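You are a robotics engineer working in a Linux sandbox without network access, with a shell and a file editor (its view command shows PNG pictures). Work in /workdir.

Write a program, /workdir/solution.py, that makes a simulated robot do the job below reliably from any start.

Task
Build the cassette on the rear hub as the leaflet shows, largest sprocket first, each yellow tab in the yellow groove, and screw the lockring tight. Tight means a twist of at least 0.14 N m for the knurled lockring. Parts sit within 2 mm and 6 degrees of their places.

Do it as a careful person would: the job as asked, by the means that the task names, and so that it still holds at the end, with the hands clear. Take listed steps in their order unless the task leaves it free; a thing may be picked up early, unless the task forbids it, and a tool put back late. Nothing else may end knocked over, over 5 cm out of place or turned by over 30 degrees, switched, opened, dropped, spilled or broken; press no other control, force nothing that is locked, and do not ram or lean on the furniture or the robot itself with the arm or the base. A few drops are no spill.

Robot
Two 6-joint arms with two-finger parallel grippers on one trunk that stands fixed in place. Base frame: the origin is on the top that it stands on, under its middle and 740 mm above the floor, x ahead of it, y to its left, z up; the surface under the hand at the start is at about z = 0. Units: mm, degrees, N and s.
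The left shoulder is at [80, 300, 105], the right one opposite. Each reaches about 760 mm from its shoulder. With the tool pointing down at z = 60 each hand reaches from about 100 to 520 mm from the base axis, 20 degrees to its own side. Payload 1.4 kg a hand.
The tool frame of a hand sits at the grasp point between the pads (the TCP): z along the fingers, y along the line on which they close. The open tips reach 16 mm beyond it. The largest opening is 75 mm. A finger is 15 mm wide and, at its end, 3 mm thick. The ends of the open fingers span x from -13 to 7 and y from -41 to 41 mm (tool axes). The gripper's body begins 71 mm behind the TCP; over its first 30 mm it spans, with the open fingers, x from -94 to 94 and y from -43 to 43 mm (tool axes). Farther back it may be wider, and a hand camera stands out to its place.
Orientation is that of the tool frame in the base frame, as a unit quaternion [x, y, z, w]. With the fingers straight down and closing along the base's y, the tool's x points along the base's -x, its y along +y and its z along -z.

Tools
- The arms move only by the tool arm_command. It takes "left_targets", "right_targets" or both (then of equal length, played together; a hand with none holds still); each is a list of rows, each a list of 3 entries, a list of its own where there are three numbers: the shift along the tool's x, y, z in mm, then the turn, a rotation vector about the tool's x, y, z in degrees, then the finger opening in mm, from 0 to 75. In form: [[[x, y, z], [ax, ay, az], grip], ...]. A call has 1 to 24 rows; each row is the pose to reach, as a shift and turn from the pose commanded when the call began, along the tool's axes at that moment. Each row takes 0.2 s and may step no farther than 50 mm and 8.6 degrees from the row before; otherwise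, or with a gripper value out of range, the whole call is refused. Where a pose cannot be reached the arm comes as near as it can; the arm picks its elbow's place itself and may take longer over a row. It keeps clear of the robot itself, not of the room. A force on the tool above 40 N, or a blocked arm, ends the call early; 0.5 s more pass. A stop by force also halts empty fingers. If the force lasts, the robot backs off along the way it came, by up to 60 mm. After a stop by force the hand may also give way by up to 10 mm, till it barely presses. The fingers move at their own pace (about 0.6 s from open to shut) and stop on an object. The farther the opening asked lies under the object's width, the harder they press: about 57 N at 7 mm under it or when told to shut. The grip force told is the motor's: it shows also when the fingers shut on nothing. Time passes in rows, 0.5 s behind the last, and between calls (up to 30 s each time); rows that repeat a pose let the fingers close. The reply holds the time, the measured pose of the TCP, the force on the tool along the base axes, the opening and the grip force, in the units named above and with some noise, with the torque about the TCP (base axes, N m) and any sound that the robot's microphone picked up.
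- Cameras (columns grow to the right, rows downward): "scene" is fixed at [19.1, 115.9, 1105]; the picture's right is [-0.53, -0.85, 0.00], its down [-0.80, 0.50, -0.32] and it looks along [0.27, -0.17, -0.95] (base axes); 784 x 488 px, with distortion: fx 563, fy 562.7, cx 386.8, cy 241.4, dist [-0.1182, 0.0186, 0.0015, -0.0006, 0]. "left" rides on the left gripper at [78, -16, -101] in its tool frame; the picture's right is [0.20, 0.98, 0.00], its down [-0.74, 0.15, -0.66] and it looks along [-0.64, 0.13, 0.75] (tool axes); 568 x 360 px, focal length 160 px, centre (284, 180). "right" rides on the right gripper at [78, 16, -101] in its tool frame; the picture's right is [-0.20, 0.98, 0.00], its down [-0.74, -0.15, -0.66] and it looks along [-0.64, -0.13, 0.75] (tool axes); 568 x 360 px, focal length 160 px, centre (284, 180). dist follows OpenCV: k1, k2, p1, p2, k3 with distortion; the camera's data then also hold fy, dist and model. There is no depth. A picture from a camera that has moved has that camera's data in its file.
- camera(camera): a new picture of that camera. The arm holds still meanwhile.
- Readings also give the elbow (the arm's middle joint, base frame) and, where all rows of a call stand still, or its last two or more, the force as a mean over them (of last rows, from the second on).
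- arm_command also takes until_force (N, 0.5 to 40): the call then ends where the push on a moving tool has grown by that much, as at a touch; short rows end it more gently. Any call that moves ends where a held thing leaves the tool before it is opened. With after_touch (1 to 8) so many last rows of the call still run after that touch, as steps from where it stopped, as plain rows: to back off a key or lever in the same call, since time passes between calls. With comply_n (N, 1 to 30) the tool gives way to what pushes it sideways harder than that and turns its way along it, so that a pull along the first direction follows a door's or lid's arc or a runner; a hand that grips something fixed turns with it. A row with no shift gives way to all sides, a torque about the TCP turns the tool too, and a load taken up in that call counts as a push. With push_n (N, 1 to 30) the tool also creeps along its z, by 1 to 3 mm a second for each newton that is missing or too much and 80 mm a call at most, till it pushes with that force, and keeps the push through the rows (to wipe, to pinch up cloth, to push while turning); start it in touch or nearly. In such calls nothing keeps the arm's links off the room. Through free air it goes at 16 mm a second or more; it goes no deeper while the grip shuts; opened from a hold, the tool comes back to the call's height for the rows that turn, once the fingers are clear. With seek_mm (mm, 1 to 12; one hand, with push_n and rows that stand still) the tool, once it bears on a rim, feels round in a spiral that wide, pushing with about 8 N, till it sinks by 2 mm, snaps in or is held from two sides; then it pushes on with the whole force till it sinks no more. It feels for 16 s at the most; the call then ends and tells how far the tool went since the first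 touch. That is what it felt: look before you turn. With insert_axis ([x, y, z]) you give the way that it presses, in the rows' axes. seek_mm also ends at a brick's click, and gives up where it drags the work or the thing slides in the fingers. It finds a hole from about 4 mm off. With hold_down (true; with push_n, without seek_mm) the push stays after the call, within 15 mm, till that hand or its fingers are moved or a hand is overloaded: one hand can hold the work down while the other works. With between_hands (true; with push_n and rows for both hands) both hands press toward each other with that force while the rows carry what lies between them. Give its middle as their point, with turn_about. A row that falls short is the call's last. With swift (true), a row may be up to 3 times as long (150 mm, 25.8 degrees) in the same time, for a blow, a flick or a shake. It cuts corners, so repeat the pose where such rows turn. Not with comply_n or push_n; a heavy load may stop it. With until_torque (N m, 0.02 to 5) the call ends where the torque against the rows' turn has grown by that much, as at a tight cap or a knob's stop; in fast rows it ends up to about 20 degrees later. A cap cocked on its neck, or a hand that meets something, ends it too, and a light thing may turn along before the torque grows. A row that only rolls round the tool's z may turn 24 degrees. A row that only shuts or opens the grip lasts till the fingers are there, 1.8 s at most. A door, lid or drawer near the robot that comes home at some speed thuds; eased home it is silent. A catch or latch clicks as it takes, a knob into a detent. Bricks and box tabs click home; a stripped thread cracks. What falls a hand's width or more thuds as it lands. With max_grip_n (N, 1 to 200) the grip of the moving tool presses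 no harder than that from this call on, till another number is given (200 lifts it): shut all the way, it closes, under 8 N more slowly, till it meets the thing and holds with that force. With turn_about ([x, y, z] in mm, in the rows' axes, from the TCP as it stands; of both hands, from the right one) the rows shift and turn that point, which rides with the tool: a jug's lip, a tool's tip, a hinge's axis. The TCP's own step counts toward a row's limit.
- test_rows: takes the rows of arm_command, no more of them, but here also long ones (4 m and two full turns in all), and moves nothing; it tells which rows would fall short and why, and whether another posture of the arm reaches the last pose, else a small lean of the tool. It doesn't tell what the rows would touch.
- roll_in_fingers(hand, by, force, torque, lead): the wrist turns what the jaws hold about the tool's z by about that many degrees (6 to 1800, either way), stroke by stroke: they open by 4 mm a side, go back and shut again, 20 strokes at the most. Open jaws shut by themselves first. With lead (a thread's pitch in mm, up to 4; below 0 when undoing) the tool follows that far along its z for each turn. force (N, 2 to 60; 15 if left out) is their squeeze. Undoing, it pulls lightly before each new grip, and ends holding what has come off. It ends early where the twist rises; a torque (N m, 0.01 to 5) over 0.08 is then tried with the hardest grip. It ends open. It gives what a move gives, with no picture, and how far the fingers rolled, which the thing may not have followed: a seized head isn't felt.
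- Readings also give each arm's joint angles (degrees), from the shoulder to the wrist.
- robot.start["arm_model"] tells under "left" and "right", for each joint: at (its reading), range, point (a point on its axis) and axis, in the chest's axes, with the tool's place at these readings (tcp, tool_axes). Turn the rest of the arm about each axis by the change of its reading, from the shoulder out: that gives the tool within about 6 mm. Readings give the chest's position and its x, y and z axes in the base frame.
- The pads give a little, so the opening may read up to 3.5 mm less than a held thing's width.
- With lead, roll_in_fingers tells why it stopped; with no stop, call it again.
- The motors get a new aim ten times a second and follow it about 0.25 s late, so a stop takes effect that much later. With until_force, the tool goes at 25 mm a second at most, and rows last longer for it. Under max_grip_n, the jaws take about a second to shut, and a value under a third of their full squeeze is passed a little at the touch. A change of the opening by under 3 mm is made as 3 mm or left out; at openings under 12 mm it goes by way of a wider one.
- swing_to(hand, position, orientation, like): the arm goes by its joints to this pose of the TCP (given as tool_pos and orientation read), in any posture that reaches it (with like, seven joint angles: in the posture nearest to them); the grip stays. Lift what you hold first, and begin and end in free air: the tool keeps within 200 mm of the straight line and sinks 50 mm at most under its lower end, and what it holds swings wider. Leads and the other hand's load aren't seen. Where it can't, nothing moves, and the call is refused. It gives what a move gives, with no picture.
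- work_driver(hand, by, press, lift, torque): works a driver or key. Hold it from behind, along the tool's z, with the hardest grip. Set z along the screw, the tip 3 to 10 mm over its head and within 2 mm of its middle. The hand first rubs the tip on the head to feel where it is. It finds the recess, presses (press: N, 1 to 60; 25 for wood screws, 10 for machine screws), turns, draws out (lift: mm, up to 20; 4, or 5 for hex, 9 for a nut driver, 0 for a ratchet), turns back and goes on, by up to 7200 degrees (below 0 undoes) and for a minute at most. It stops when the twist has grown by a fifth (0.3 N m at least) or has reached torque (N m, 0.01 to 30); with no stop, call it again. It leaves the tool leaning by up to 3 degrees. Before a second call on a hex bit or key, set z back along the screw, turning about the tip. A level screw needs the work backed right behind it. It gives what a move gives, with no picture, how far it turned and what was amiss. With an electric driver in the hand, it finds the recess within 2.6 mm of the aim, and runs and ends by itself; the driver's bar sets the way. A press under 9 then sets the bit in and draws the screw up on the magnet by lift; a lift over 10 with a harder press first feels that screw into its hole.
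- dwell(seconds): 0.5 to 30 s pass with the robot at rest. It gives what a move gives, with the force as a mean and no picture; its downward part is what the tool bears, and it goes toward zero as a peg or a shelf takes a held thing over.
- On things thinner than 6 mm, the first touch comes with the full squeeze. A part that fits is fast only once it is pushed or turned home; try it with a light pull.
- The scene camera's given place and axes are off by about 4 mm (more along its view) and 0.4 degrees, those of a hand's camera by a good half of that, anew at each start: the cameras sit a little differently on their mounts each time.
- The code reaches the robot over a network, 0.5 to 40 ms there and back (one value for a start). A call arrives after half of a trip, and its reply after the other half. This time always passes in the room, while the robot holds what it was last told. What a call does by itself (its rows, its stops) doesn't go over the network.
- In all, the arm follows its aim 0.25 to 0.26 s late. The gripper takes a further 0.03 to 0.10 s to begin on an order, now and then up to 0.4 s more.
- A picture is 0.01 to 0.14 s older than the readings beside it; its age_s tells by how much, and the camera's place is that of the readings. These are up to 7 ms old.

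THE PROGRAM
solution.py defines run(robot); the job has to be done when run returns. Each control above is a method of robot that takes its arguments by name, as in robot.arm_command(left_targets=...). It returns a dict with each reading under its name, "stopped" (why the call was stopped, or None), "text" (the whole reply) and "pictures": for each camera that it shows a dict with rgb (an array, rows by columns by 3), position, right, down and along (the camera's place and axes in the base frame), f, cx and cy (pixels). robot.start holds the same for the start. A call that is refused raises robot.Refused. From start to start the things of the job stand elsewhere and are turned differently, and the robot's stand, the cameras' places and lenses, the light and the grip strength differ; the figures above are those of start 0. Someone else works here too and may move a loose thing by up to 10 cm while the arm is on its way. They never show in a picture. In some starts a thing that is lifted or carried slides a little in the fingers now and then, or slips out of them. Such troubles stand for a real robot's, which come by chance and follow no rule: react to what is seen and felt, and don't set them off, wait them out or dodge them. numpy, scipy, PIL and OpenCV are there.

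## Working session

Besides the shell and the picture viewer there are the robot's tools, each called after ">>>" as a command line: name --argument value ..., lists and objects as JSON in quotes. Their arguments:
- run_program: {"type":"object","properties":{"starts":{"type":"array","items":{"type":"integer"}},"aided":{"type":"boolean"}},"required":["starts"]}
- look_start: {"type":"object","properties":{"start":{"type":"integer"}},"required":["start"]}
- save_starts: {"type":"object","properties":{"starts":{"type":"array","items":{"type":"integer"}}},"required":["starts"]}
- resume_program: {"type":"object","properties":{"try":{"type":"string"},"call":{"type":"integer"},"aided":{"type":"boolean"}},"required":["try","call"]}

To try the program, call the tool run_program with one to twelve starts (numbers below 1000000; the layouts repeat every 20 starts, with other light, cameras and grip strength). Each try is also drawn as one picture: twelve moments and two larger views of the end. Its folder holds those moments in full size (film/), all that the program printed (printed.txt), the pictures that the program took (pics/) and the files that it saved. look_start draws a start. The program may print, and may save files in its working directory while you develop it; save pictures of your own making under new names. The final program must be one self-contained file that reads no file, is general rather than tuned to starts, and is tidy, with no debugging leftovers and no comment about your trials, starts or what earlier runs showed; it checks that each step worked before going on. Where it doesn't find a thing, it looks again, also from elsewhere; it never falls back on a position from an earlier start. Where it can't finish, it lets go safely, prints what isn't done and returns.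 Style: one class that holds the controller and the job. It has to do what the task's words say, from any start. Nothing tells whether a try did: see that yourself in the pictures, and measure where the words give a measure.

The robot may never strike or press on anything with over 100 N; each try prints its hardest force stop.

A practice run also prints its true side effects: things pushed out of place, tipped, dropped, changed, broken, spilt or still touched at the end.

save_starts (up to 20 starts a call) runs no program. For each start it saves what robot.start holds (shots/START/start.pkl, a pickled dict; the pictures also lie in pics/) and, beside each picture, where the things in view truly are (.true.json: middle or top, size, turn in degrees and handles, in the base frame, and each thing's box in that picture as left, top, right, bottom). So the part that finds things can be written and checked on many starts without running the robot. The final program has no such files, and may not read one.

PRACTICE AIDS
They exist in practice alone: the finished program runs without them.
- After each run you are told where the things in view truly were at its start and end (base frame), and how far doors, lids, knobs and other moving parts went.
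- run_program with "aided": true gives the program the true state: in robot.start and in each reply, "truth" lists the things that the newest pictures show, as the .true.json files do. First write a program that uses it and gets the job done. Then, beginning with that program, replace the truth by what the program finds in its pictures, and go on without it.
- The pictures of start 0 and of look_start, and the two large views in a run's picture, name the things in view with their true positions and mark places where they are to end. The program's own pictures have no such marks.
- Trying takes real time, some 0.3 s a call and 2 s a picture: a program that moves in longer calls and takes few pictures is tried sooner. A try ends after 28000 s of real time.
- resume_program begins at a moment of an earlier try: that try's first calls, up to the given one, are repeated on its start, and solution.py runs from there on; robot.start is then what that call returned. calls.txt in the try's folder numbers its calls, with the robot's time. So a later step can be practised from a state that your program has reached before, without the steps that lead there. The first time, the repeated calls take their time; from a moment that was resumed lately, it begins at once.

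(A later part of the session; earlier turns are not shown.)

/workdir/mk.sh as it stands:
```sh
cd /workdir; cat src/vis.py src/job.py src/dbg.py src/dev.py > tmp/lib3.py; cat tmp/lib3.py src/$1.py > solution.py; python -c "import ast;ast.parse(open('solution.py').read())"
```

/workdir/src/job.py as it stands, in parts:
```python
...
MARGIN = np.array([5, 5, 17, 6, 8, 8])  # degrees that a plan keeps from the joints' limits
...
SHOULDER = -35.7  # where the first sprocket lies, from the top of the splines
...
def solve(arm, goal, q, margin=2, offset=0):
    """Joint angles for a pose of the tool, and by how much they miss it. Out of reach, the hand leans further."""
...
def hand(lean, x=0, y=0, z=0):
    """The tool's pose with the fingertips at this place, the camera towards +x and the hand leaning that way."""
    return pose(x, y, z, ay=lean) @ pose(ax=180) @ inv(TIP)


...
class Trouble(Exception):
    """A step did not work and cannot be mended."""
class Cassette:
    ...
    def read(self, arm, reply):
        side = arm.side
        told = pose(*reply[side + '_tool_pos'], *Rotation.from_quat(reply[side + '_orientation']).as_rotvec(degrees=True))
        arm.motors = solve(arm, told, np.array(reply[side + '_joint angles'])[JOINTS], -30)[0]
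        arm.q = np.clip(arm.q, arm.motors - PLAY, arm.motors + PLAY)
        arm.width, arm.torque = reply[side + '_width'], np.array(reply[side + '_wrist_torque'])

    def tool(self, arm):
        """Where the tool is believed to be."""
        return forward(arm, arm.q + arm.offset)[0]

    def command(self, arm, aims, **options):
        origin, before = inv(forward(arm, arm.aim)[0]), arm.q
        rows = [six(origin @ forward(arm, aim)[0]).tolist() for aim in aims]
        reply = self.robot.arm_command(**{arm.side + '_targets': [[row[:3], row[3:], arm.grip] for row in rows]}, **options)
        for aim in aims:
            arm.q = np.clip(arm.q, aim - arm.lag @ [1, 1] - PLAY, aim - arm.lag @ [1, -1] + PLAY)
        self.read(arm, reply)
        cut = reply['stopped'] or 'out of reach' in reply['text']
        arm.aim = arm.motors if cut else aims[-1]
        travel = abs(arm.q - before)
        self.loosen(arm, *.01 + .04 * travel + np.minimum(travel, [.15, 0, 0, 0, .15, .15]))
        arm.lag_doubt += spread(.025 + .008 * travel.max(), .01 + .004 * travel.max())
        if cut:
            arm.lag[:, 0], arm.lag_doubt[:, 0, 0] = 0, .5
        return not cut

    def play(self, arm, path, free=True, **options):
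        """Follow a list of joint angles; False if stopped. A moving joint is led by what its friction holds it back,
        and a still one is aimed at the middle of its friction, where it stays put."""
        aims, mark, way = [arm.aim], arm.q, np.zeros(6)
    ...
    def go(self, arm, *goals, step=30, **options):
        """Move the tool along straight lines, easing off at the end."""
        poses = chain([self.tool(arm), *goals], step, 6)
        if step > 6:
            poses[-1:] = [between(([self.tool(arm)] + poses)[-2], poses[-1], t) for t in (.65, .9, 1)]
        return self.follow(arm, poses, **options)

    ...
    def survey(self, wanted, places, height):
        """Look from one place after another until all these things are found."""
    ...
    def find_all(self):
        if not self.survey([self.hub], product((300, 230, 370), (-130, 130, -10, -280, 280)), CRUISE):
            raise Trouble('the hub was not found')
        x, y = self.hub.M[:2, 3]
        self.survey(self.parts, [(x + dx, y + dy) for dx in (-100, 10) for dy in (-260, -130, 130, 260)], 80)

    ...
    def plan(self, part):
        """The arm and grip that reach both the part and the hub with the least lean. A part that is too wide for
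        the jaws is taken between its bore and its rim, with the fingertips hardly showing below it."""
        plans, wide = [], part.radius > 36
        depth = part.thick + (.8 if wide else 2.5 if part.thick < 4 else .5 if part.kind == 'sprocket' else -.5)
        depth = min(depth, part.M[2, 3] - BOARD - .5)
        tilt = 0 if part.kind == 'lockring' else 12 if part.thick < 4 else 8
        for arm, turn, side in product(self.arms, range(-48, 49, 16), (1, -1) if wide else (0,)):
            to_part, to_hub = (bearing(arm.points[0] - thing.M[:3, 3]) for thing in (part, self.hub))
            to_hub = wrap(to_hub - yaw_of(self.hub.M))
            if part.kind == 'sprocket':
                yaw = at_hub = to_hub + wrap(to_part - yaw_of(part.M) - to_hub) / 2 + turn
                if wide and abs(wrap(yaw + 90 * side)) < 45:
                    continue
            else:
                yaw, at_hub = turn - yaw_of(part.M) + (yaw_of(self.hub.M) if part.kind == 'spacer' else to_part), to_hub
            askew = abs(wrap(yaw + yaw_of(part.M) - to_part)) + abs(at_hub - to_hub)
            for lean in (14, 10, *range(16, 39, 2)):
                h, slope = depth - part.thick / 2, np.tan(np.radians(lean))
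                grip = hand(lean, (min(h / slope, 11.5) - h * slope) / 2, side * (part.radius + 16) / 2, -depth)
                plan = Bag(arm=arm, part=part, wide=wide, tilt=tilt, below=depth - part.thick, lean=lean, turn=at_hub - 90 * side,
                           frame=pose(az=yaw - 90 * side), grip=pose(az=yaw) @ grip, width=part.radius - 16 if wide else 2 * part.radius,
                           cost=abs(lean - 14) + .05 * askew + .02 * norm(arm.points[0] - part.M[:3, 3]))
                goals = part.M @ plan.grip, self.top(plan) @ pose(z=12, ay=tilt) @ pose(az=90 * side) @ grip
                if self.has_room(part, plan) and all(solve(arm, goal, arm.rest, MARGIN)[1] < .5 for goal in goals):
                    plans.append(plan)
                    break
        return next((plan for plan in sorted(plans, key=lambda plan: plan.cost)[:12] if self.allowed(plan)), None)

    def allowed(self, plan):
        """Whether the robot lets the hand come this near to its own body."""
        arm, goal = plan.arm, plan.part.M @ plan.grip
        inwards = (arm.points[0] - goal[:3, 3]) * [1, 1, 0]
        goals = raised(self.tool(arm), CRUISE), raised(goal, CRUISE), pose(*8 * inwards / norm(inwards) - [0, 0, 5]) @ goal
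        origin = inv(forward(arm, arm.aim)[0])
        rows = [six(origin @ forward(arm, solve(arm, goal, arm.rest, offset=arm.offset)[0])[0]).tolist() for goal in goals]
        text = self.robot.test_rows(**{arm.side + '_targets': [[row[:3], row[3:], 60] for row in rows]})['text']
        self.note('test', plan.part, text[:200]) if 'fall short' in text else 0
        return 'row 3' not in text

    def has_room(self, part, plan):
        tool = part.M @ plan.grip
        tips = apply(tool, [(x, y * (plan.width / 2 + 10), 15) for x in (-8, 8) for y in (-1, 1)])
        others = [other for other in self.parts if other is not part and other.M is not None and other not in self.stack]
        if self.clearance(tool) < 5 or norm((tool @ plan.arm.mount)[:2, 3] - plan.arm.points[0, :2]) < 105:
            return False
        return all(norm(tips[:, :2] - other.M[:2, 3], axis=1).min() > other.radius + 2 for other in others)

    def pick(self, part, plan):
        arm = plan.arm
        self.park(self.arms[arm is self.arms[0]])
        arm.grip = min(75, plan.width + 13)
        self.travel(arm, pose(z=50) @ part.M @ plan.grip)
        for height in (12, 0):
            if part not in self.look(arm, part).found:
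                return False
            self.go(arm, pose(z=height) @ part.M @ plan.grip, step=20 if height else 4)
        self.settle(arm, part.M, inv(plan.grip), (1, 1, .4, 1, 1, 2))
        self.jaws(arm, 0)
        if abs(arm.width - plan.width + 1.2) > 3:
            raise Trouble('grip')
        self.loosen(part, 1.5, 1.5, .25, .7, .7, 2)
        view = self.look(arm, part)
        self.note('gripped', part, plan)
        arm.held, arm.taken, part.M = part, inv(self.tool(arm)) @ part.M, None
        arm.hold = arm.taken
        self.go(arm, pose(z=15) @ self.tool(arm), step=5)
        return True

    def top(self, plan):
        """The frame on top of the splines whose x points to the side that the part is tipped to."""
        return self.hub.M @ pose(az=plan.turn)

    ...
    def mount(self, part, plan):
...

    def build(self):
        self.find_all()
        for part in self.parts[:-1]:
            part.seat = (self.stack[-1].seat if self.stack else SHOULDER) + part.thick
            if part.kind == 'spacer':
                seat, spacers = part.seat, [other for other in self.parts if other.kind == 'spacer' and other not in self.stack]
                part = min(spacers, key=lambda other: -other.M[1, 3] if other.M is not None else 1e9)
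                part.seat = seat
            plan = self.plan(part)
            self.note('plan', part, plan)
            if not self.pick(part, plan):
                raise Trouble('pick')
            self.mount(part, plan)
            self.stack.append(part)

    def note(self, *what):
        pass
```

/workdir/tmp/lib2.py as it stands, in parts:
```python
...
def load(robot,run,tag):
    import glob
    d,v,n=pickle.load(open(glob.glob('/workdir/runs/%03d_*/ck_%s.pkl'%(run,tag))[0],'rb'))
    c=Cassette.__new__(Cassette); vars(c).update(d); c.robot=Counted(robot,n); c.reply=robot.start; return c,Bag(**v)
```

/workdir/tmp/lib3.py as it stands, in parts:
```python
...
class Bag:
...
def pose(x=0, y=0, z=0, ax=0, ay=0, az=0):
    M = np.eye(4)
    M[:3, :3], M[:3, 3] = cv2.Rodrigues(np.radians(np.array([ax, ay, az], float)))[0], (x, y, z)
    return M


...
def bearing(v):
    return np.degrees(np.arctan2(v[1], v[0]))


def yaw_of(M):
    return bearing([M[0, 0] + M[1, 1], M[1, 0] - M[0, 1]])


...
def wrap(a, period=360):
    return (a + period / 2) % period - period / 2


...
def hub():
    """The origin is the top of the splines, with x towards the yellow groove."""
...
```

```bash
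cd /workdir && cat src/dev.py src/dbg.py src/y2.py && cat tmp/l.py tmp/s.py && ls runs | tail -5
```

```text
class Counted:
    def __init__(s,r,n=0): s.r=r; s.n=n; s.start=r.start; s.Refused=r.Refused; s.last=r.start; s.truth={}; s.calls=[]
    def __getattr__(s,k):
        f=getattr(s.r,k)
        def g(**kw):
            s.n+=1
            if s.n>4000: raise RuntimeError('too many calls')
            r=f(**kw)
            if k not in('camera','test_rows'):
                s.last=r
                if 'out of reach' in r['text']: print('  SHORT',s.n,[l for l in r['text'].split('\n') if 'out of reach' in l][0][50:200])
                if r['stopped']: print('  STOP',s.n,r['stopped'])
            t=r.get('truth')
            if t: s.truth=t
            return r
        return g
def flat(x): return ' '.join('%.1f'%v for v in np.ravel(x))
class Dev(Cassette):
    verbose=0
    def __init__(s,robot):
        s.log=[]; s.moves=[]; s.fits=[]; super().__init__(robot)
    def true(s,t):
        T=s.robot.truth; T=T.get('things',[]) if isinstance(T,dict) else T
        T=[x for x in T if x['name'].startswith(truename(t))]
        if t.kind=='spacer' or t.kind=='lockring': T=sorted(T,key=lambda x:-x['centre'][2])[:1]
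        return [(x['centre'],x['yaw'],x['tilt']) for x in T]
    def command(s,arm,aims,**o):
        q=arm.motors; r=super().command(arm,aims,**o); s.moves.append((s.robot.n,arm.side,q,np.array(aims),arm.motors,arm.width,r[arm.side+'_ft_force'],arm.torque)); return r
    def note(s,what,a,*m):
        n=s.robot.n
        if what=='picture':
            s.fits=[]; v=m[0]
            s.log.append(dict(n=n,tag='',side=a.side,rgb=v.image.astype(np.uint8),free=v.free>.5,pose0=v.pose,q=a.q,motors=a.motors,offset0=a.offset,mount=a.mount,width=a.width,truth=s.robot.truth,fits=s.fits))
        elif what=='looked':
            s.log[-1].update(pose=m[0].pose,offset=a.offset,held=a.held and a.held.name,hold=a.held and a.hold,taken=a.held and a.taken,things=[(t.name,t.M) for t in s.things],stack=[(t.name,t.seat) for t in s.stack],doubt=np.sqrt(np.diag(s.doubt)))
            if s.verbose: print('  look',n,len(s.log)-1,a.side[0],flat(gap(m[0].pose,s.log[-1]['pose0'])),'|',*['%s %.2f/%.0f'%(k[:3],f['score'],f['surprise']) for k,f in s.fits])
        elif what=='fit': s.fits.append((a.name,{k:v for k,v in vars(m[0]).items()}))
        elif what=='held':
            s.fits.append(('held',vars(m[0]))); s.fits.append(('slid',vars(m[1])))
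        elif what=='candidate':
            if s.verbose>1 and m[1].score>.45: print('   cand',a.name[:3],flat(m[0][:2,3]),'%.2f %.2f'%(m[1].score,m[2]))
        elif what=='plan':
            p=m[0]; print('#',n,a.name,p and (p.arm.side,p.lean,round(p.turn)),flat(a.M[:3,3])); s.save('%d'%len(s.stack))
        elif what=='gripped':
            p=m[0]; s.log[-1]['tag']='grip '+a.name[:3]; print(' gripped w%.1f/%.1f'%(p.arm.width,p.width),flat(six(inv(a.M@p.grip@TIP)@s.tool(p.arm)@TIP)),end=';')
        elif what=='released': s.log[-1]['tag']='rel '+a.name[:3]; print(' released',len(s.log)-1,s.true(a),'want %.1f'%(140.8+a.seat-a.thick/2)); s.check(a)
        else: print(' '+what,*[flat(x) if isinstance(x,np.ndarray) else x for x in m],end=';')
    def check(s,a):
        t=s.true(a)
        if t and abs(t[0][0][2]-(140.8+a.seat-a.thick/2))>1.6: raise Trouble('not seated')
    def dump(s):
        for e in s.log:
            if e['rgb'].ndim==3: e['rgb']=cv2.imencode('.png',e['rgb'])[1]; e['free']=np.packbits(e['free'])
        pickle.dump(dict(log=s.log,moves=s.moves,arms=[{k:v for k,v in vars(a).items() if k!='held'} for a in s.arms]),open('log.pkl','wb'))
    def save(s,tag):
        d={k:x for k,x in vars(s).items() if k not in('robot','log','moves','fits')}
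        class P(pickle.Pickler):
            def persistent_id(_,o):
                if isinstance(o,Bag):
                    if id(o) not in ids: ids[id(o)]=len(bags); bags.append(o)
                    return ids[id(o)]
        ids={};bags=[]
        with open('ck_%s.pkl'%tag,'wb') as f:
            P(f).dump((d,s.robot.n)); k=0
            while k<len(bags): P(f).dump(vars(bags[k])); k+=1
def resume(robot,run,tag,start='*'):
    bags={}
    class U(pickle.Unpickler):
        def persistent_load(_,k): return bags.setdefault(k,Bag())
    with open(glob.glob('/workdir/runs/%03d_start%s/ck_%s.pkl'%(run,start,tag))[0],'rb') as f:
        d,n=U(f).load(); k=0
        while k<len(bags): vars(bags[k]).update(U(f).load()); k+=1
    c=Dev.__new__(Dev); vars(c).update(d); c.robot=Counted(robot,n); c.log=[]; c.moves=[]; c.fits=[]; return c
def loadlog(run,start='*'):
    D=pickle.load(open(glob.glob('/workdir/runs/%03d_start%s/log.pkl'%(run,start))[0],'rb'))
    for e in D['log']: e['rgb']=cv2.imdecode(e['rgb'],1); e['free']=np.unpackbits(e['free']).reshape(360,568)
    return D
import pickle, json, glob, time
np.set_printoptions(suppress=True,linewidth=200,precision=2)
def draw(v,M,mod,sc=4,pad=40,gamma=1,im=None):
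    im=cv2.resize((255*(v.image/255)**gamma).astype(np.uint8),None,fx=sc,fy=sc,interpolation=cv2.INTER_CUBIC)
    u0=outline(v,M,mod)[1]; fr=sample(v.free,u0[None])[0]>.99; uv=(u0+.5)*sc-.5
    for u,f in zip(uv.clip(-9999,9999),fr): cv2.circle(im,tuple(int(round(k)) for k in u),1,(255,0,255) if f else (0,120,255),-1)
    a=np.maximum(uv.min(0).astype(int)-pad,0); b=np.maximum(uv.max(0).astype(int)+pad,a+10)
    return im[a[1]:b[1],a[0]:b[0]]
def mont(ims,cols,out='tmp/a.png'):
    H=max(i.shape[0] for i in ims);W=max(i.shape[1] for i in ims)
    ims=[cv2.copyMakeBorder(i,0,H-i.shape[0],0,W-i.shape[1],0) for i in ims]
    while len(ims)%cols: ims.append(ims[0]*0)
    cv2.imwrite(out,np.vstack([np.hstack(ims[i:i+cols]) for i in range(0,len(ims),cols)])[:,:,::-1])
def picfile(p):
    d=json.load(open(p[:-4]+'.json')); d['rgb']=cv2.imread(p)[:,:,::-1].copy(); return d
NAME={28:'twenty eight',26:'twenty six',24:'twenty four',22:'twenty two',20:'twenty tooth',18:'eighteen',16:'sixteen',14:'fourteen',12:'twelve'}
def truename(t): return NAME[int(t.name[:2])] if t.kind=='sprocket' else dict(spacer='cassette spacer',lockring='knurled',hub='rear hub')[t.kind]
def logview(e):
    im=e['rgb'].astype(np.float32)
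    return Bag(image=im,log=np.log(cv2.GaussianBlur(im,(0,0),.6)+12),free=e['free'].astype(np.float32),f=159.7,c=np.array([283.5,179.5]),pose=e['pose'])
def run(robot):
    c=Dev(Counted(robot)); c.verbose=0
    try: c.build(); c.save('end')
    except Trouble as e: print('TROUBLE',e)
    finally: c.dump()
import sys; sys.path.insert(0,'tmp')
from lib3 import *
# l.py run start a:b  -> moves and looks by call number
D=loadlog(int(sys.argv[1]),sys.argv[2]); a,b=map(int,sys.argv[3].split(':')); out=[]
for n,side,q0,aims,q,w,F,T in D['moves']:
    if a<=n<b: out.append((n,'%d %s rows%d q %s | aim-q %s w%.1f F %s'%(n,side[0],len(aims),flat(q),flat(aims[-1]-q),w,flat(F))))
for i,e in enumerate(D['log']):
    if a<=e['n']<b: out.append((e['n'],'%d LOOK %d d %s | %s'%(e['n'],i,flat(gap(e['pose'],e['pose0'])),' '.join('%s %.2f/%.0f'%(k[:4],f['score'],f['surprise']) for k,f in e['fits']))))
for n,s in sorted(out): print(s)
import sys; sys.path.insert(0,'tmp')
from lib3 import *
# s.py run start idx,idx|a:b|tagprefix [scale] [box] [cols]
L=loadlog(int(sys.argv[1]),sys.argv[2])['log']; A=sys.argv[3:]
ids=range(*map(int,A[0].split(':'))) if ':' in A[0] else [i for i,e in enumerate(L) if e['tag'].startswith(A[0])] if A[0][0].isalpha() else [int(i) for i in A[0].split(',')]
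sc=float(A[1]) if len(A)>1 else 2; b=[int(x) for x in (A[2] if len(A)>2 else '170,50,400,240').split(',')]
ims=[]
for i in ids:
    if i>=len(L): break
    im=cv2.resize(L[i]['rgb'][b[1]:b[3],b[0]:b[2]],None,fx=sc,fy=sc,interpolation=cv2.INTER_CUBIC); im=(255*(im/255)**.75).astype(np.uint8); cv2.putText(im,'%d %s'%(i,L[i]['tag']),(3,14),0,.5,(255,0,255),1); ims.append(im)
mont(ims,int(A[3]) if len(A)>3 else 4)
025_start2
026_start2
027_start2
028_start2
029_start2
```

```bash
cd /workdir && sed -i "s/arm.width,r\[arm.side+'_ft_force'\]/arm.width,s.robot.last[arm.side+'_ft_force']/" src/dev.py && grep -n "_ft_force" src/dev.py && sh mk.sh y2 && ls start0/pics
```

```text
29:        q=arm.motors; r=super().command(arm,aims,**o); s.moves.append((s.robot.n,arm.side,q,np.array(aims),arm.motors,arm.width,s.robot.last[arm.side+'_ft_force'],arm.torque)); return r
000_left.json
000_left.png
000_right.json
000_right.png
000_scene.json
000_scene.png
```

View /workdir/start0/pics/000_scene.png

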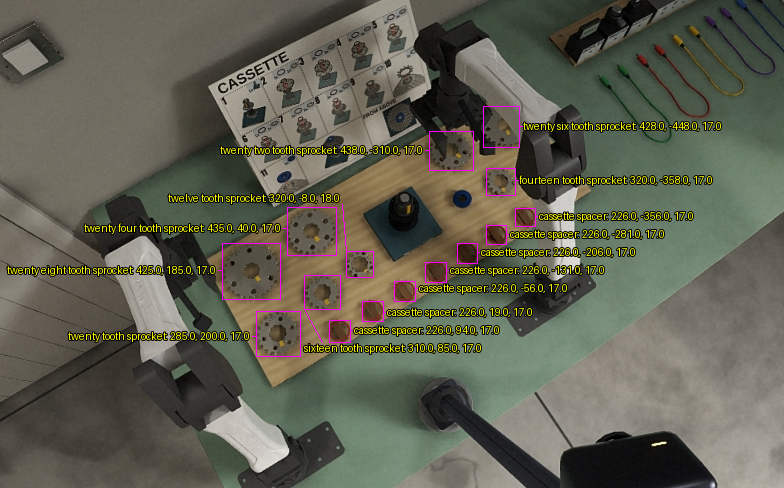

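>>> run_program --starts '[2]' --aided true

```text
start 2: the program ran to its end; ended at 296 s after 218 calls; force stops 0; side effects: rear hub is still touched; picture: runs/030_start2/film.png
truly, at the start (base frame, mm): twenty eight tooth sprocket middle [425.0, 335.0, 17.0], turned -82.0 degrees; cassette spacer middle [226.0, 244.0, 17.0], turned -90.0 degrees; twenty six tooth sprocket middle [428.0, -298.0, 17.0], turned -104.0 degrees; cassette spacer middle [226.0, 169.0, 17.0], turned -90.0 degrees; twenty four tooth sprocket middle [435.0, 190.0, 17.0], turned -85.0 degrees; cassette spacer middle [226.0, 94.0, 17.0], turned -90.0 degrees; twenty two tooth sprocket middle [438.0, -160.0, 17.0], turned -73.0 degrees; cassette spacer middle [226.0, 19.0, 17.0], turned -90.0 degrees; twenty tooth sprocket middle [285.0, 350.0, 17.0], turned -99.0 degrees; cassette spacer middle [226.0, -56.0, 17.0], turned -90.0 degrees; eighteen tooth sprocket middle [295.0, -315.0, 17.0], turned -78.0 degrees; cassette spacer middle [226.0, -131.0, 17.0], turned -90.0 degrees; sixteen tooth sprocket middle [310.0, 235.0, 17.0], turned -96.0 degrees; cassette spacer middle [226.0, -206.0, 17.0], turned -90.0 degrees; fourteen tooth sprocket middle [320.0, -208.0, 17.0], turned -106.0 degrees; twelve tooth sprocket middle [320.0, 142.0, 18.0], turned -80.0 degrees
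truly, at the end (base frame, mm): twenty eight tooth sprocket middle [351.0, 19.0, 106.0], turned -90.0 degrees; twenty six tooth sprocket middle [351.0, 19.0, 110.0], turned -90.0 degrees; cassette spacer middle [228.0, 172.0, 17.0], turned -50.0 degrees; twenty four tooth sprocket middle [435.0, 190.0, 17.0], turned -85.0 degrees; cassette spacer middle [226.0, 94.0, 17.0], turned -90.0 degrees; twenty two tooth sprocket middle [438.0, -160.0, 17.0], turned -73.0 degrees; cassette spacer middle [226.0, 19.0, 17.0], turned -90.0 degrees; cassette spacer middle [226.0, -56.0, 17.0], turned -90.0 degrees; eighteen tooth sprocket middle [295.0, -315.0, 17.0], turned -78.0 degrees; cassette spacer middle [226.0, -131.0, 17.0], turned -90.0 degrees; sixteen tooth sprocket middle [310.0, 235.0, 17.0], turned -96.0 degrees; cassette spacer middle [226.0, -206.0, 17.0], turned -90.0 degrees; fourteen tooth sprocket middle [320.0, -208.0, 17.0], turned -106.0 degrees; twelve tooth sprocket middle [320.0, 142.0, 18.0], turned -80.0 degrees; knurled lockring middle [287.0, -101.0, 15.0], turned -19.0 degrees; rear hub middle [351.0, 19.0, 79.0], turned -90.0 degrees
# 40 28-tooth sprocket ('left', 14, -129) 421.3 334.2 17.8
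 gripped w41.4/43.0 0.6 1.0 -0.2 -0.2 -0.2 0.4; start 1.2 0.7 5.8 -1.0 12.3 -0.1; hooked -1.7 0.0 3.0 -0.7 7.1 1.1; tip 4.6; start 1.1 0.5 6.4 -1.6 11.9 -0.2; hooked -0.3 0.9 -0.3 -0.2 7.2 1.0; tip 1.3; released 19 [([350.0, 20.0, 106.0], -90.0, 0)] want 106.0
# 74 spacer ('left', 14, -44) 223.8 243.8 18.5
 gripped w39.2/40.5 0.4 0.4 0.6 -0.1 0.3 -0.2; start 2.4 -0.0 6.0 -0.7 12.7 -0.1; hooked 0.2 0.2 -7.9 0.7 0.8 0.1; tip -10.8; released 26 [([349.0, 20.0, 108.0], -153.0, 0)] want 108.2
# 100 26-tooth sprocket ('right', 14, 105) 423.7 -300.9 17.8
 gripped w37.4/39.0 3.1 -0.9 -0.4 -0.6 -0.2 -2.1; start 2.1 -0.4 5.5 0.2 12.9 0.0; hooked 0.5 -1.2 -0.3 -0.2 6.6 -0.6; tip 0.7; released 33 [([350.0, 20.0, 110.0], -90.0, 0)] want 110.3
# 126 spacer ('left', 14, -44) 223.8 167.9 18.5
 gripped w39.6/40.5 -0.2 -0.1 -0.1 0.0 -0.7 -0.6;  STOP 141 stopped in row 6 (left hand): the held thing left the tool; the commanded pose is now the measured one
 start 0.2 0.7 11.7 0.4 13.9 -0.1; hooked -1.3 0.4 11.8 0.9 1.7 -0.2; tip 9.4; start -0.7 -0.1 11.8 -0.1 14.1 -0.2; hooked -1.4 0.3 11.7 0.7 2.3 0.0; tip 9.3; start -0.7 -0.3 12.5 0.2 14.1 0.0; hooked -1.8 0.3 11.6 0.7 2.1 -0.1; tip 9.2; start -0.7 0.3 11.6 -0.1 14.2 0.0; hooked -1.8 0.3 11.6 0.6 1.9 -0.2; tip 9.2; start -1.0 -0.5 12.1 0.1 13.7 0.1; hooked -2.0 0.3 11.4 -0.2 2.1 -0.3; tip 9.1;TROUBLE hook
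```

```bash
cd /workdir && python tmp/l.py 30 2 126:150 | cut -c1-220; python tmp/s.py 30 2 19,22,23,24,25,26,32,33 2
```

```text
127 r rows20 q -32.1 -8.0 94.0 86.3 87.6 0.9 | aim-q 0.0 0.2 -0.6 0.4 0.2 -0.1 w46.4 F -0.8 1.4 -0.9
128 l rows19 q 38.3 -16.4 127.4 55.2 90.8 4.5 | aim-q 0.1 0.1 0.9 -0.8 0.4 0.1 w53.3 F -0.2 0.0 0.6
129 LOOK 34 d -0.2 -0.7 1.3 -0.1 -0.2 -0.4 | 20-t 0.78/0 16-t 0.86/0 12-t 0.70/1 spac 1.00/1 spac 0.89/1 spac 0.84/1
130 l rows5 q 37.9 -14.8 135.8 45.2 90.7 4.7 | aim-q -0.5 0.3 0.5 -0.5 -0.3 -0.3 w53.3 F 0.4 0.1 1.8
131 LOOK 35 d 0.3 -0.0 0.1 -0.0 -0.1 -0.2 | 20-t 0.73/0 16-t 0.86/0 spac 1.00/1 12-t 0.68/0 spac 0.89/0 spac 0.92/1
132 l rows3 q 37.5 -13.8 138.0 42.2 90.7 5.0 | aim-q -0.6 0.5 0.2 -0.4 -0.5 -0.1 w53.3 F 0.6 0.0 0.8
133 l rows1 q 37.4 -14.8 138.0 42.0 90.6 4.8 | aim-q -0.1 -0.2 -0.2 -0.5 -0.4 -0.2 w53.3 F 0.0 -1.0 -1.0
134 l rows1 q 37.4 -14.5 138.1 41.9 90.7 4.9 | aim-q -0.2 0.8 -0.3 0.0 -0.1 0.1 w53.3 F -0.5 -0.5 0.5
135 l rows1 q 37.4 -14.3 138.0 41.9 90.5 4.7 | aim-q -0.2 0.7 -0.1 -0.1 -0.4 -0.2 w53.3 F -0.3 -0.8 -0.6
136 l rows1 q 37.0 -14.0 137.9 42.0 90.4 4.3 | aim-q 0.2 0.5 -0.1 -0.1 0.1 0.0 w53.3 F -0.6 0.3 -0.5
137 l rows1 q 37.3 -14.0 137.9 42.0 90.5 4.6 | aim-q 0.4 0.1 -0.2 0.5 -0.1 0.4 w53.3 F -0.2 1.6 -0.6
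138 l rows8 q 37.2 -14.0 137.9 42.0 90.3 4.5 | aim-q 0.5 0.2 -0.2 0.5 0.1 0.4 w39.6 F -0.4 -0.2 0.5
139 LOOK 36 d 0.3 0.1 0.0 0.2 -0.0 0.6 | 20-t 0.70/2 16-t 0.84/0 spac 0.99/1 spac 0.84/1
140 l rows4 q 37.2 -15.2 135.3 45.7 90.5 4.7 | aim-q -0.1 -0.4 -0.9 0.7 -0.2 -0.1 w39.6 F 0.4 0.3 -1.2
141 l rows16 q 36.9 -15.5 104.7 76.7 90.5 4.5 | aim-q 7.0 29.9 -28.9 -13.5 -2.2 -5.8 w0.0 F -0.1 -0.7 -1.3
142 LOOK 37 d -0.4 -0.3 -0.8 -0.2 0.2 -0.2 | held -0.02/0 slid 0.01/5 20-t 0.87/1 16-t 0.85/0 24-t 0.71/0 12-t 0.80/1 hub 0.90/1
143 l rows22 q 43.7 13.5 80.4 59.6 88.7 -1.1 | aim-q 0.2 0.6 -0.5 -0.8 -0.3 -0.4 w0.0 F -1.3 2.0 -0.6
144 l rows3 q 43.1 11.7 83.7 56.2 88.5 -1.1 | aim-q -0.5 0.3 1.5 -0.6 0.8 -0.5 w0.0 F -1.3 -0.9 5.3
145 LOOK 38 d 0.6 0.3 -0.3 0.2 0.2 -0.1 | held -0.07/0 slid 0.02/2 24-t 0.87/0 hub 1.00/1 lock 1.00/1 14-t 0.76/0 18-t 0.56/2
146 l rows1 q 43.2 11.5 84.1 55.8 88.4 -1.1 | aim-q -0.2 1.2 1.7 0.2 1.0 -0.2 w0.0 F 0.2 -0.4 7.8
147 l rows1 q 43.1 11.7 83.7 56.2 88.5 -1.1 | aim-q -0.1 1.5 0.9 0.7 1.1 -0.2 w0.0 F -2.1 1.2 4.0
148 l rows1 q 43.2 11.7 83.8 56.1 88.5 -1.1 | aim-q -0.2 1.5 2.1 0.1 1.2 -0.2 w0.0 F -0.5 -0.1 8.2
149 l rows1 q 43.2 11.3 84.5 55.5 88.5 -1.1 | aim-q -0.2 2.0 1.7 0.6 1.2 -0.2 w0.0 F -1.6 0.0 6.8
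```

View /workdir/tmp/a.png

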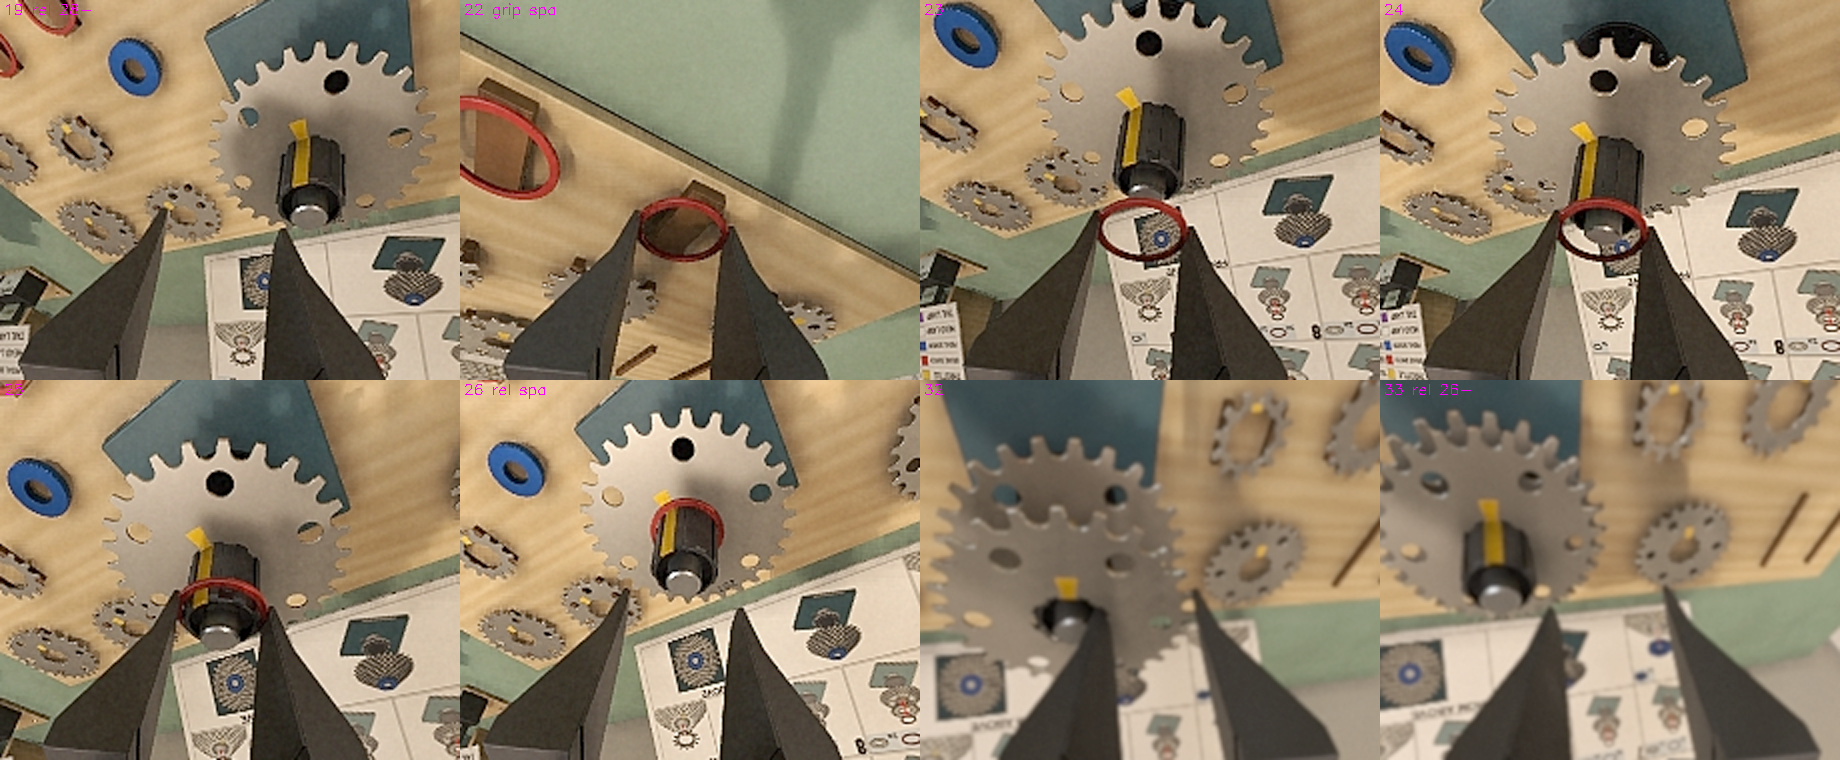

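```bash
cd /workdir && python - <<'E'
import re
s=open('src/job.py').read()
s=s.replace("""            arm.lag[:, 0], arm.lag_doubt[:, 0, 0] = 0, .5
        return not cut
""","""            arm.lag[:, 0], arm.lag_doubt[:, 0, 0] = 0, .5
        if arm.held and arm.width < arm.held_width - 4:
            arm.held.last, arm.held = self.tool(arm) @ arm.hold, None
            raise Trouble('it slipped out of the fingers')
        return not cut
""")
s=s.replace("""        arm.hold = arm.taken
        self.go(arm, pose(z=15)""","""        arm.hold, arm.held_width = arm.taken, arm.width
        self.go(arm, pose(z=15)""")
old=s[s.index("    def build(self):"):s.index("    def note(self")]
new='''    def fetch(self, part):
        if part.M is None:
            x, y = part.last[:2, 3]
            if not self.survey([part], [(x - 40, y)], 80):
                raise Trouble('lost')
        plan = self.plan(part)
        self.note('plan', part, plan)
        if not self.pick(part, plan):
            raise Trouble('pick')
        return plan

    def build(self):
        self.find_all()
        self.proceed()

    def proceed(self):
        for part in self.parts[len(self.stack):-1]:
            seat = (self.stack[-1].seat if self.stack else SHOULDER) + part.thick
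            if part.kind == 'spacer':
                spacers = [other for other in self.parts if other.kind == 'spacer' and other not in self.stack]
                part = min(spacers, key=lambda other: -other.M[1, 3] if other.M is not None else 1e9)
            part.seat = seat
            for _ in range(3):
                try:
                    self.mount(part, self.fetch(part))
                    break
                except Trouble as trouble:
                    print(trouble)
                    if 'slipped' not in str(trouble):
                        raise
            self.stack.append(part)

'''
s=s.replace(old,new)
open('src/job.py','w').write(s)
E
sh mk.sh y2
```

```text
(no output)
```

>>> run_program --starts '[2,0]' --aided true

```text
start 2: the program ran to its end; ended at 157 s after 104 calls; force stops 0; side effects: cog is still touched; picture: runs/031_start2/film.png
truly, at the start (base frame, mm): twenty eight tooth sprocket middle [425.0, 335.0, 17.0], turned -82.0 degrees; cassette spacer middle [226.0, 244.0, 17.0], turned -90.0 degrees; twenty six tooth sprocket middle [428.0, -298.0, 17.0], turned -104.0 degrees; cassette spacer middle [226.0, 169.0, 17.0], turned -90.0 degrees; twenty four tooth sprocket middle [435.0, 190.0, 17.0], turned -85.0 degrees; cassette spacer middle [226.0, 94.0, 17.0], turned -90.0 degrees; twenty two tooth sprocket middle [438.0, -160.0, 17.0], turned -73.0 degrees; cassette spacer middle [226.0, 19.0, 17.0], turned -90.0 degrees; twenty tooth sprocket middle [285.0, 350.0, 17.0], turned -99.0 degrees; cassette spacer middle [226.0, -56.0, 17.0], turned -90.0 degrees; eighteen tooth sprocket middle [295.0, -315.0, 17.0], turned -78.0 degrees; cassette spacer middle [226.0, -131.0, 17.0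], turned -90.0 degrees; sixteen tooth sprocket middle [310.0, 235.0, 17.0], turned -96.0 degrees; cassette spacer middle [226.0, -206.0, 17.0], turned -90.0 degrees; fourteen tooth sprocket middle [320.0, -208.0, 17.0], turned -106.0 degrees; twelve tooth sprocket middle [320.0, 142.0, 18.0], turned -80.0 degrees
truly, at the end (base frame, mm): twenty eight tooth sprocket middle [350.0, 16.0, 147.0], turned -90.0 degrees; cassette spacer middle [226.0, 244.0, 17.0], turned -90.0 degrees; twenty six tooth sprocket middle [428.0, -298.0, 17.0], turned -104.0 degrees; cassette spacer middle [226.0, 169.0, 17.0], turned -90.0 degrees; twenty four tooth sprocket middle [435.0, 190.0, 17.0], turned -85.0 degrees; cassette spacer middle [226.0, 94.0, 17.0], turned -90.0 degrees; twenty two tooth sprocket middle [438.0, -160.0, 17.0], turned -73.0 degrees; cassette spacer middle [226.0, 19.0, 17.0], turned -90.0 degrees; twenty tooth sprocket middle [285.0, 350.0, 17.0], turned -99.0 degrees; cassette spacer middle [226.0, -56.0, 17.0], turned -90.0 degrees; eighteen tooth sprocket middle [295.0, -315.0, 17.0], turned -78.0 degrees; cassette spacer middle [226.0, -131.0, 17.0], turned -90.0 degrees; sixteen tooth sprocket middle [310.0, 235.0, 17.0], turned -96.0 degrees; cassette spacer middle [226.0, -206.0, 17.0], turned -90.0 degrees; fourteen tooth sprocket middle [320.0, -208.0, 17.0], turned -106.0 degrees; twelve tooth sprocket middle [320.0, 142.0, 18.0], turned -80.0 degrees
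# 40 28-tooth sprocket ('left', 14, -129) 422.5 332.4 17.8
 gripped w41.0/43.0 -0.2 0.7 -0.8 -0.2 -0.4 1.3; start 1.3 0.2 6.0 -0.8 11.6 -0.1; hooked -7.3 -2.3 3.3 -0.7 7.8 0.3; tip 5.8; start 1.5 1.9 5.7 -0.7 11.8 -0.3; hooked -0.3 0.5 0.4 -0.7 7.1 0.4; tip 2.7; start 1.5 1.9 6.3 -0.8 11.7 -0.3; hooked -8.0 1.5 3.1 -0.6 8.0 0.2; tip 5.7; start 2.5 0.6 5.5 -0.8 11.4 -0.3; hooked -0.3 0.5 0.4 -0.3 6.9 0.7; tip 2.6; start 1.7 0.4 5.4 -1.4 12.5 -0.2; hooked -7.5 -1.0 2.9 -0.7 8.0 -0.0; tip 5.5;hook
TROUBLE hook

start 0: the program ran to its end; ended at 180 s after 117 calls; force stops 0; side effects: none; picture: runs/031_start0/film.png
truly, at the start (base frame, mm): twenty eight tooth sprocket middle [425.0, 185.0, 17.0], turned -82.0 degrees; cassette spacer middle [226.0, 94.0, 17.0], turned -90.0 degrees; twenty six tooth sprocket middle [428.0, -448.0, 17.0], turned -104.0 degrees; cassette spacer middle [226.0, 19.0, 17.0], turned -90.0 degrees; twenty four tooth sprocket middle [435.0, 40.0, 17.0], turned -85.0 degrees; cassette spacer middle [226.0, -56.0, 17.0], turned -90.0 degrees; twenty two tooth sprocket middle [438.0, -310.0, 17.0], turned -73.0 degrees; cassette spacer middle [226.0, -131.0, 17.0], turned -90.0 degrees; twenty tooth sprocket middle [285.0, 200.0, 17.0], turned -99.0 degrees; cassette spacer middle [226.0, -206.0, 17.0], turned -90.0 degrees; eighteen tooth sprocket middle [295.0, -465.0, 17.0], turned -78.0 degrees; cassette spacer middle [226.0, -281.0, 17.0], turned -90.0 degrees; sixteen tooth sprocket middle [310.0, 85.0, 17.0], turned -96.0 degrees; cassette spacer middle [226.0, -356.0, 17.0], turned -90.0 degrees; fourteen tooth sprocket middle [320.0, -358.0, 17.0], turned -106.0 degrees; twelve tooth sprocket middle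 [320.0, -8.0, 18.0], turned -80.0 degrees
truly, at the end (base frame, mm): twenty eight tooth sprocket middle [350.0, -130.0, 106.0], turned -90.0 degrees; cassette spacer middle [350.0, -130.0, 108.0], turned -106.0 degrees; twenty six tooth sprocket middle [351.0, -130.0, 141.0], turned -92.0 degrees; cassette spacer middle [226.0, 19.0, 17.0], turned -90.0 degrees; twenty four tooth sprocket middle [435.0, 40.0, 17.0], turned -85.0 degrees; cassette spacer middle [226.0, -56.0, 17.0], turned -90.0 degrees; twenty two tooth sprocket middle [438.0, -310.0, 17.0], turned -73.0 degrees; cassette spacer middle [226.0, -131.0, 17.0], turned -90.0 degrees; twenty tooth sprocket middle [285.0, 200.0, 17.0], turned -99.0 degrees; cassette spacer middle [226.0, -206.0, 17.0], turned -90.0 degrees; eighteen tooth sprocket middle [295.0, -465.0, 17.0], turned -78.0 degrees; cassette spacer middle [226.0, -281.0, 17.0], turned -90.0 degrees; sixteen tooth sprocket middle [310.0, 85.0, 17.0], turned -96.0 degrees; cassette spacer middle [226.0, -356.0, 17.0], turned -90.0 degrees; fourteen tooth sprocket middle [320.0, -358.0, 17.0], turned -106.0 degrees; twelve tooth sprocket middle [320.0, -8.0, 18.0], turned -80.0 degrees
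# 29 28-tooth sprocket ('left', 32, -131) 419.9 182.4 17.8
 gripped w41.0/43.0 -0.0 0.7 0.3 -0.2 0.5 -0.1; start 2.2 0.5 6.9 -0.8 12.2 -0.2; hooked -7.1 -4.0 2.9 -1.0 7.7 1.5; tip 4.8; start 1.1 2.0 5.8 -0.7 11.6 -0.2; hooked 0.8 -0.6 0.0 -0.1 7.2 1.6; tip 1.7; released 16 [([350.0, -130.0, 106.0], -90.0, 0)] want 106.0
 test right hand would fall short: row 2, 3 (row 2: the arm would meet the other arm; short by 347.0 mm and 53.0 degrees; no clear posture reaches the last pose from here; it does with the tool turned by [1;# 65 spacer ('right', 14, 32) 223.2 93.0 18.5
 gripped w39.5/40.5 -0.3 -0.2 0.1 0.1 -0.1 -0.2; start 2.0 -0.2 6.3 0.3 12.7 0.3; hooked -0.2 -0.3 -6.5 -0.2 -0.4 0.3; tip -8.8; released 23 [([350.0, -131.0, 108.0], -106.0, 0)] want 108.2
# 92 26-tooth sprocket ('right', 14, 85) 412.4 -453.9 17.8
 gripped w37.6/39.0 7.1 -1.7 -0.5 -1.5 -0.2 -6.9; start 2.0 -0.3 6.0 0.9 13.4 0.2; hooked -0.7 -0.6 1.0 0.6 6.8 -0.4; tip 1.0; released 30 [([351.0, -130.0, 141.0], -92.0, 4)] want 110.3
not seated
TROUBLE not seated
```

```bash
cd /workdir && cat tmp/o2.py; cat src/y3.py; python - <<'E'
import pickle
d=pickle.load(open('shots/0/start.pkl','rb'))
print(d['arm_model']['left']['range'], d['arm_model']['left']['at'])
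E
```

```text
import sys; sys.path.insert(0,'tmp')
from lib3 import *
class R:
    Refused=Exception
    def __init__(s,k): s.start=pickle.load(open('shots/%d/start.pkl'%k,'rb'))
B={28:(425,185,-82),26:(428,-448,-104),24:(435,40,-85),22:(438,-310,-73),20:(285,200,-99),18:(295,-465,-78),16:(310,85,-96),14:(320,-358,-106),12:(320,-8,-80)}
c=Dev(Counted(R(0))); c.allowed=lambda p:True; print(c.arms[0].limits.T)
for sx,sy in ((0,0),(0,50),(0,100),(0,150),(-50,-50),(-50,100)):
    c.hub.M=pose(350+sx,-130+sy,140.8,az=180); k=0
    for t in c.parts:
        if t.kind=='sprocket': x,y,a=B[int(t.name[:2])]; t.M=pose(x+sx,y+sy,t.rest,az=a-90)
        elif t.kind=='spacer': t.M=pose(226+sx,94-75*k+sy,t.rest); k+=1
        else: t.M=pose(328+sx,-266+sy,t.rest)
    print(sx,sy,*['%s:%s'%(t.name[:2],p and '%s%d'%(p.arm.side[0],p.lean)) for t in c.parts for p in [c.plan(t)]])
def run(robot):
    c=resume(robot,25,'S',2)
    try: test(c)
    finally: c.dump()
def test(c):
    plan=c.plan0; part=plan.part; arm=plan.arm
    def show(tag):
        k=c.where(plan); F=c.moves[-1][6]; c.look(arm,c.hub); print(' ',tag,flat(c.where(plan)),'| kin',flat(k[:3]),'F',flat(F),'e',flat(arm.aim-arm.q))
    wig=lambda o,z,t:[(o,a,z,t) for a in (0,3,-3,2,-2,0)]
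    for name,t,lat,z,p in [('a',10,.8,-2,-16),('b',10,2.3,-2,-16),('c',10,-.7,-2,-16),('d',10,-.7,-5,-16),('e',10,2.3,0,-12),('f',10,-.7,-2,-22)]:
        c.go(arm,c.over(plan,1.5,lat,6,t),step=4); c.look(arm,c.hub)
        c.settle(arm,c.top(plan)@pose(1.5,lat,5,ay=t),c.underside(plan),(1,.5,1.5,1.2,1.2,1)); print(name,t,lat,z,p,flat(c.where(plan)))
        c.guide(plan,[(1.5,lat,5,t),(1.5,lat,z,t)]); k=c.where(plan); print('  down',flat(k))
        c.guide(plan,[(1.5,lat,z,t),(p,lat,z,t)],2.5); show('pull')
        c.guide(plan,[(p,lat+a,z,t) for a in (0,3,-3,2,-2,0)],2.5); show('wiggle')
        if name!='f': c.guide(plan,[(p,0,z,t),(0,0,0,t),(0,0,6,t)],3)
    c.jaws(arm,arm.width+9); print(c.true(part)); arm.held=None
    c.guide(plan,[(p,0,z,t),(0,0,0,t)],3); print(c.true(part))
    c.go(arm,raised(c.tool(arm),c.hub.M[2,3]+22),step=8); c.look(arm,c.hub); print(c.true(part))
[[-148.0, 173.0], [-88.0, 118.0], [0.0, 0.0], [2.0, 175.0], [-88.0, 88.0], [2.0, 178.0], [-118.0, 118.0]] [0.56, 25.28, 0.0, 76.52, 79.16, 89.55, 0.66]
```

```bash
cd /workdir && python - <<'E'
s=open('src/job.py').read()
old=s[s.index("        tilt = 0 if part.kind == 'lockring' else 12"):s.index("    def allowed(")]
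new='''        tilt = 0 if part.kind == 'lockring' else 20 if wide else 14 if part.thick < 4 else 8
        for arm, turn, side in product(self.arms, range(-60, 61, 12), (1, -1) if wide else (0,)):
            to_part, to_hub = (bearing(arm.points[0] - thing.M[:3, 3]) for thing in (part, self.hub))
            to_hub = wrap(to_hub - yaw_of(self.hub.M))
            if part.kind == 'sprocket':
                yaw = at_hub = turn + 90 * side
            else:
                yaw, at_hub = turn - yaw_of(part.M) + (yaw_of(self.hub.M) if part.kind == 'spacer' else to_part), to_hub
                if part.kind == 'spacer' and abs(turn) > 48:
                    continue
            askew = abs(wrap(yaw + yaw_of(part.M) - to_part)) + abs(at_hub - to_hub)
            for lean in (14, 10, *range(16, 39, 2)):
                h, slope = depth - part.thick / 2, np.tan(np.radians(lean))
                grip = hand(lean, (min(h / slope, 11.5) - h * slope) / 2, side * (part.radius + 16) / 2, -depth)
                plan = Bag(arm=arm, part=part, wide=wide, tilt=tilt, below=depth - part.thick, lean=lean, turn=at_hub - 90 * side,
                           frame=pose(az=yaw - 90 * side), grip=pose(az=yaw) @ grip, width=part.radius - 16 if wide else 2 * part.radius,
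                           cost=abs(lean - 14) + .05 * askew + .02 * norm(arm.points[0] - part.M[:3, 3]) + (turn / 15) ** 2 * (part.kind == 'sprocket'))
                goals = [part.M @ plan.grip] + [self.top(plan) @ pose(z=z, ay=t) @ pose(az=90 * side) @ grip for z, t in ((12, tilt), (0, 5 * wide))]
                if self.has_room(part, plan) and all(solve(arm, goal, arm.rest, MARGIN)[1] < .5 for goal in goals):
                    plans.append(plan)
                    break
        return next((plan for plan in sorted(plans, key=lambda plan: plan.cost)[:12] if self.allowed(plan)), None)

'''
s=s.replace(old,new)
open('src/job.py','w').write(s)
E
sed -i "s/p and '%s%d'%(p.arm.side\[0\],p.lean)/p and '%s%d,%d'%(p.arm.side[0],p.lean,p.turn)/; s/for t in c.parts for p/for t in c.parts if t.kind!='spacer' for p/" tmp/o2.py; sh mk.sh y2; time python tmp/o2.py
```

```text
[[-148.  -88.   30.  -88.    2. -118.]
 [ 173.  118.  175.   88.  178.  118.]]
0 0 28:l32,24 26:r14,-12 24:r18,-36 22:r14,-12 20:r24,-24 18:r14,24 16:r14,12 14:r14,0 12:r14,12 lo:r14,30
0 50 28:l26,12 26:r14,-12 24:l24,24 22:r14,-12 20:l24,24 18:r14,-24 16:r16,12 14:r14,12 12:r14,12 lo:r14,37
0 100 28:l18,12 26:r14,-12 24:l16,24 22:r14,-12 20:l16,24 18:r14,-12 16:l16,-12 14:r14,12 12:l16,-12 lo:r14,42
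0 150 28:l14,12 26:r16,-12 24:l14,12 22:r14,-24 20:l14,12 18:r14,-12 16:l14,-12 14:r14,24 12:l14,-12 lo:r16,47
-50 -50 28:r24,-36 26:r14,-12 24:r14,-12 22:r14,12 20:r14,-12 18:r14,12 16:r14,12 14:r14,0 12:r14,12 lo:r14,26
-50 100 28:l14,12 26:r14,-12 24:l14,12 22:r14,-12 20:l14,12 18:r14,-12 16:l14,-12 14:r14,12 12:l14,-12 lo:r14,48
real	2m29.386s
user	1m58.910s
sys	0m0.412s
```

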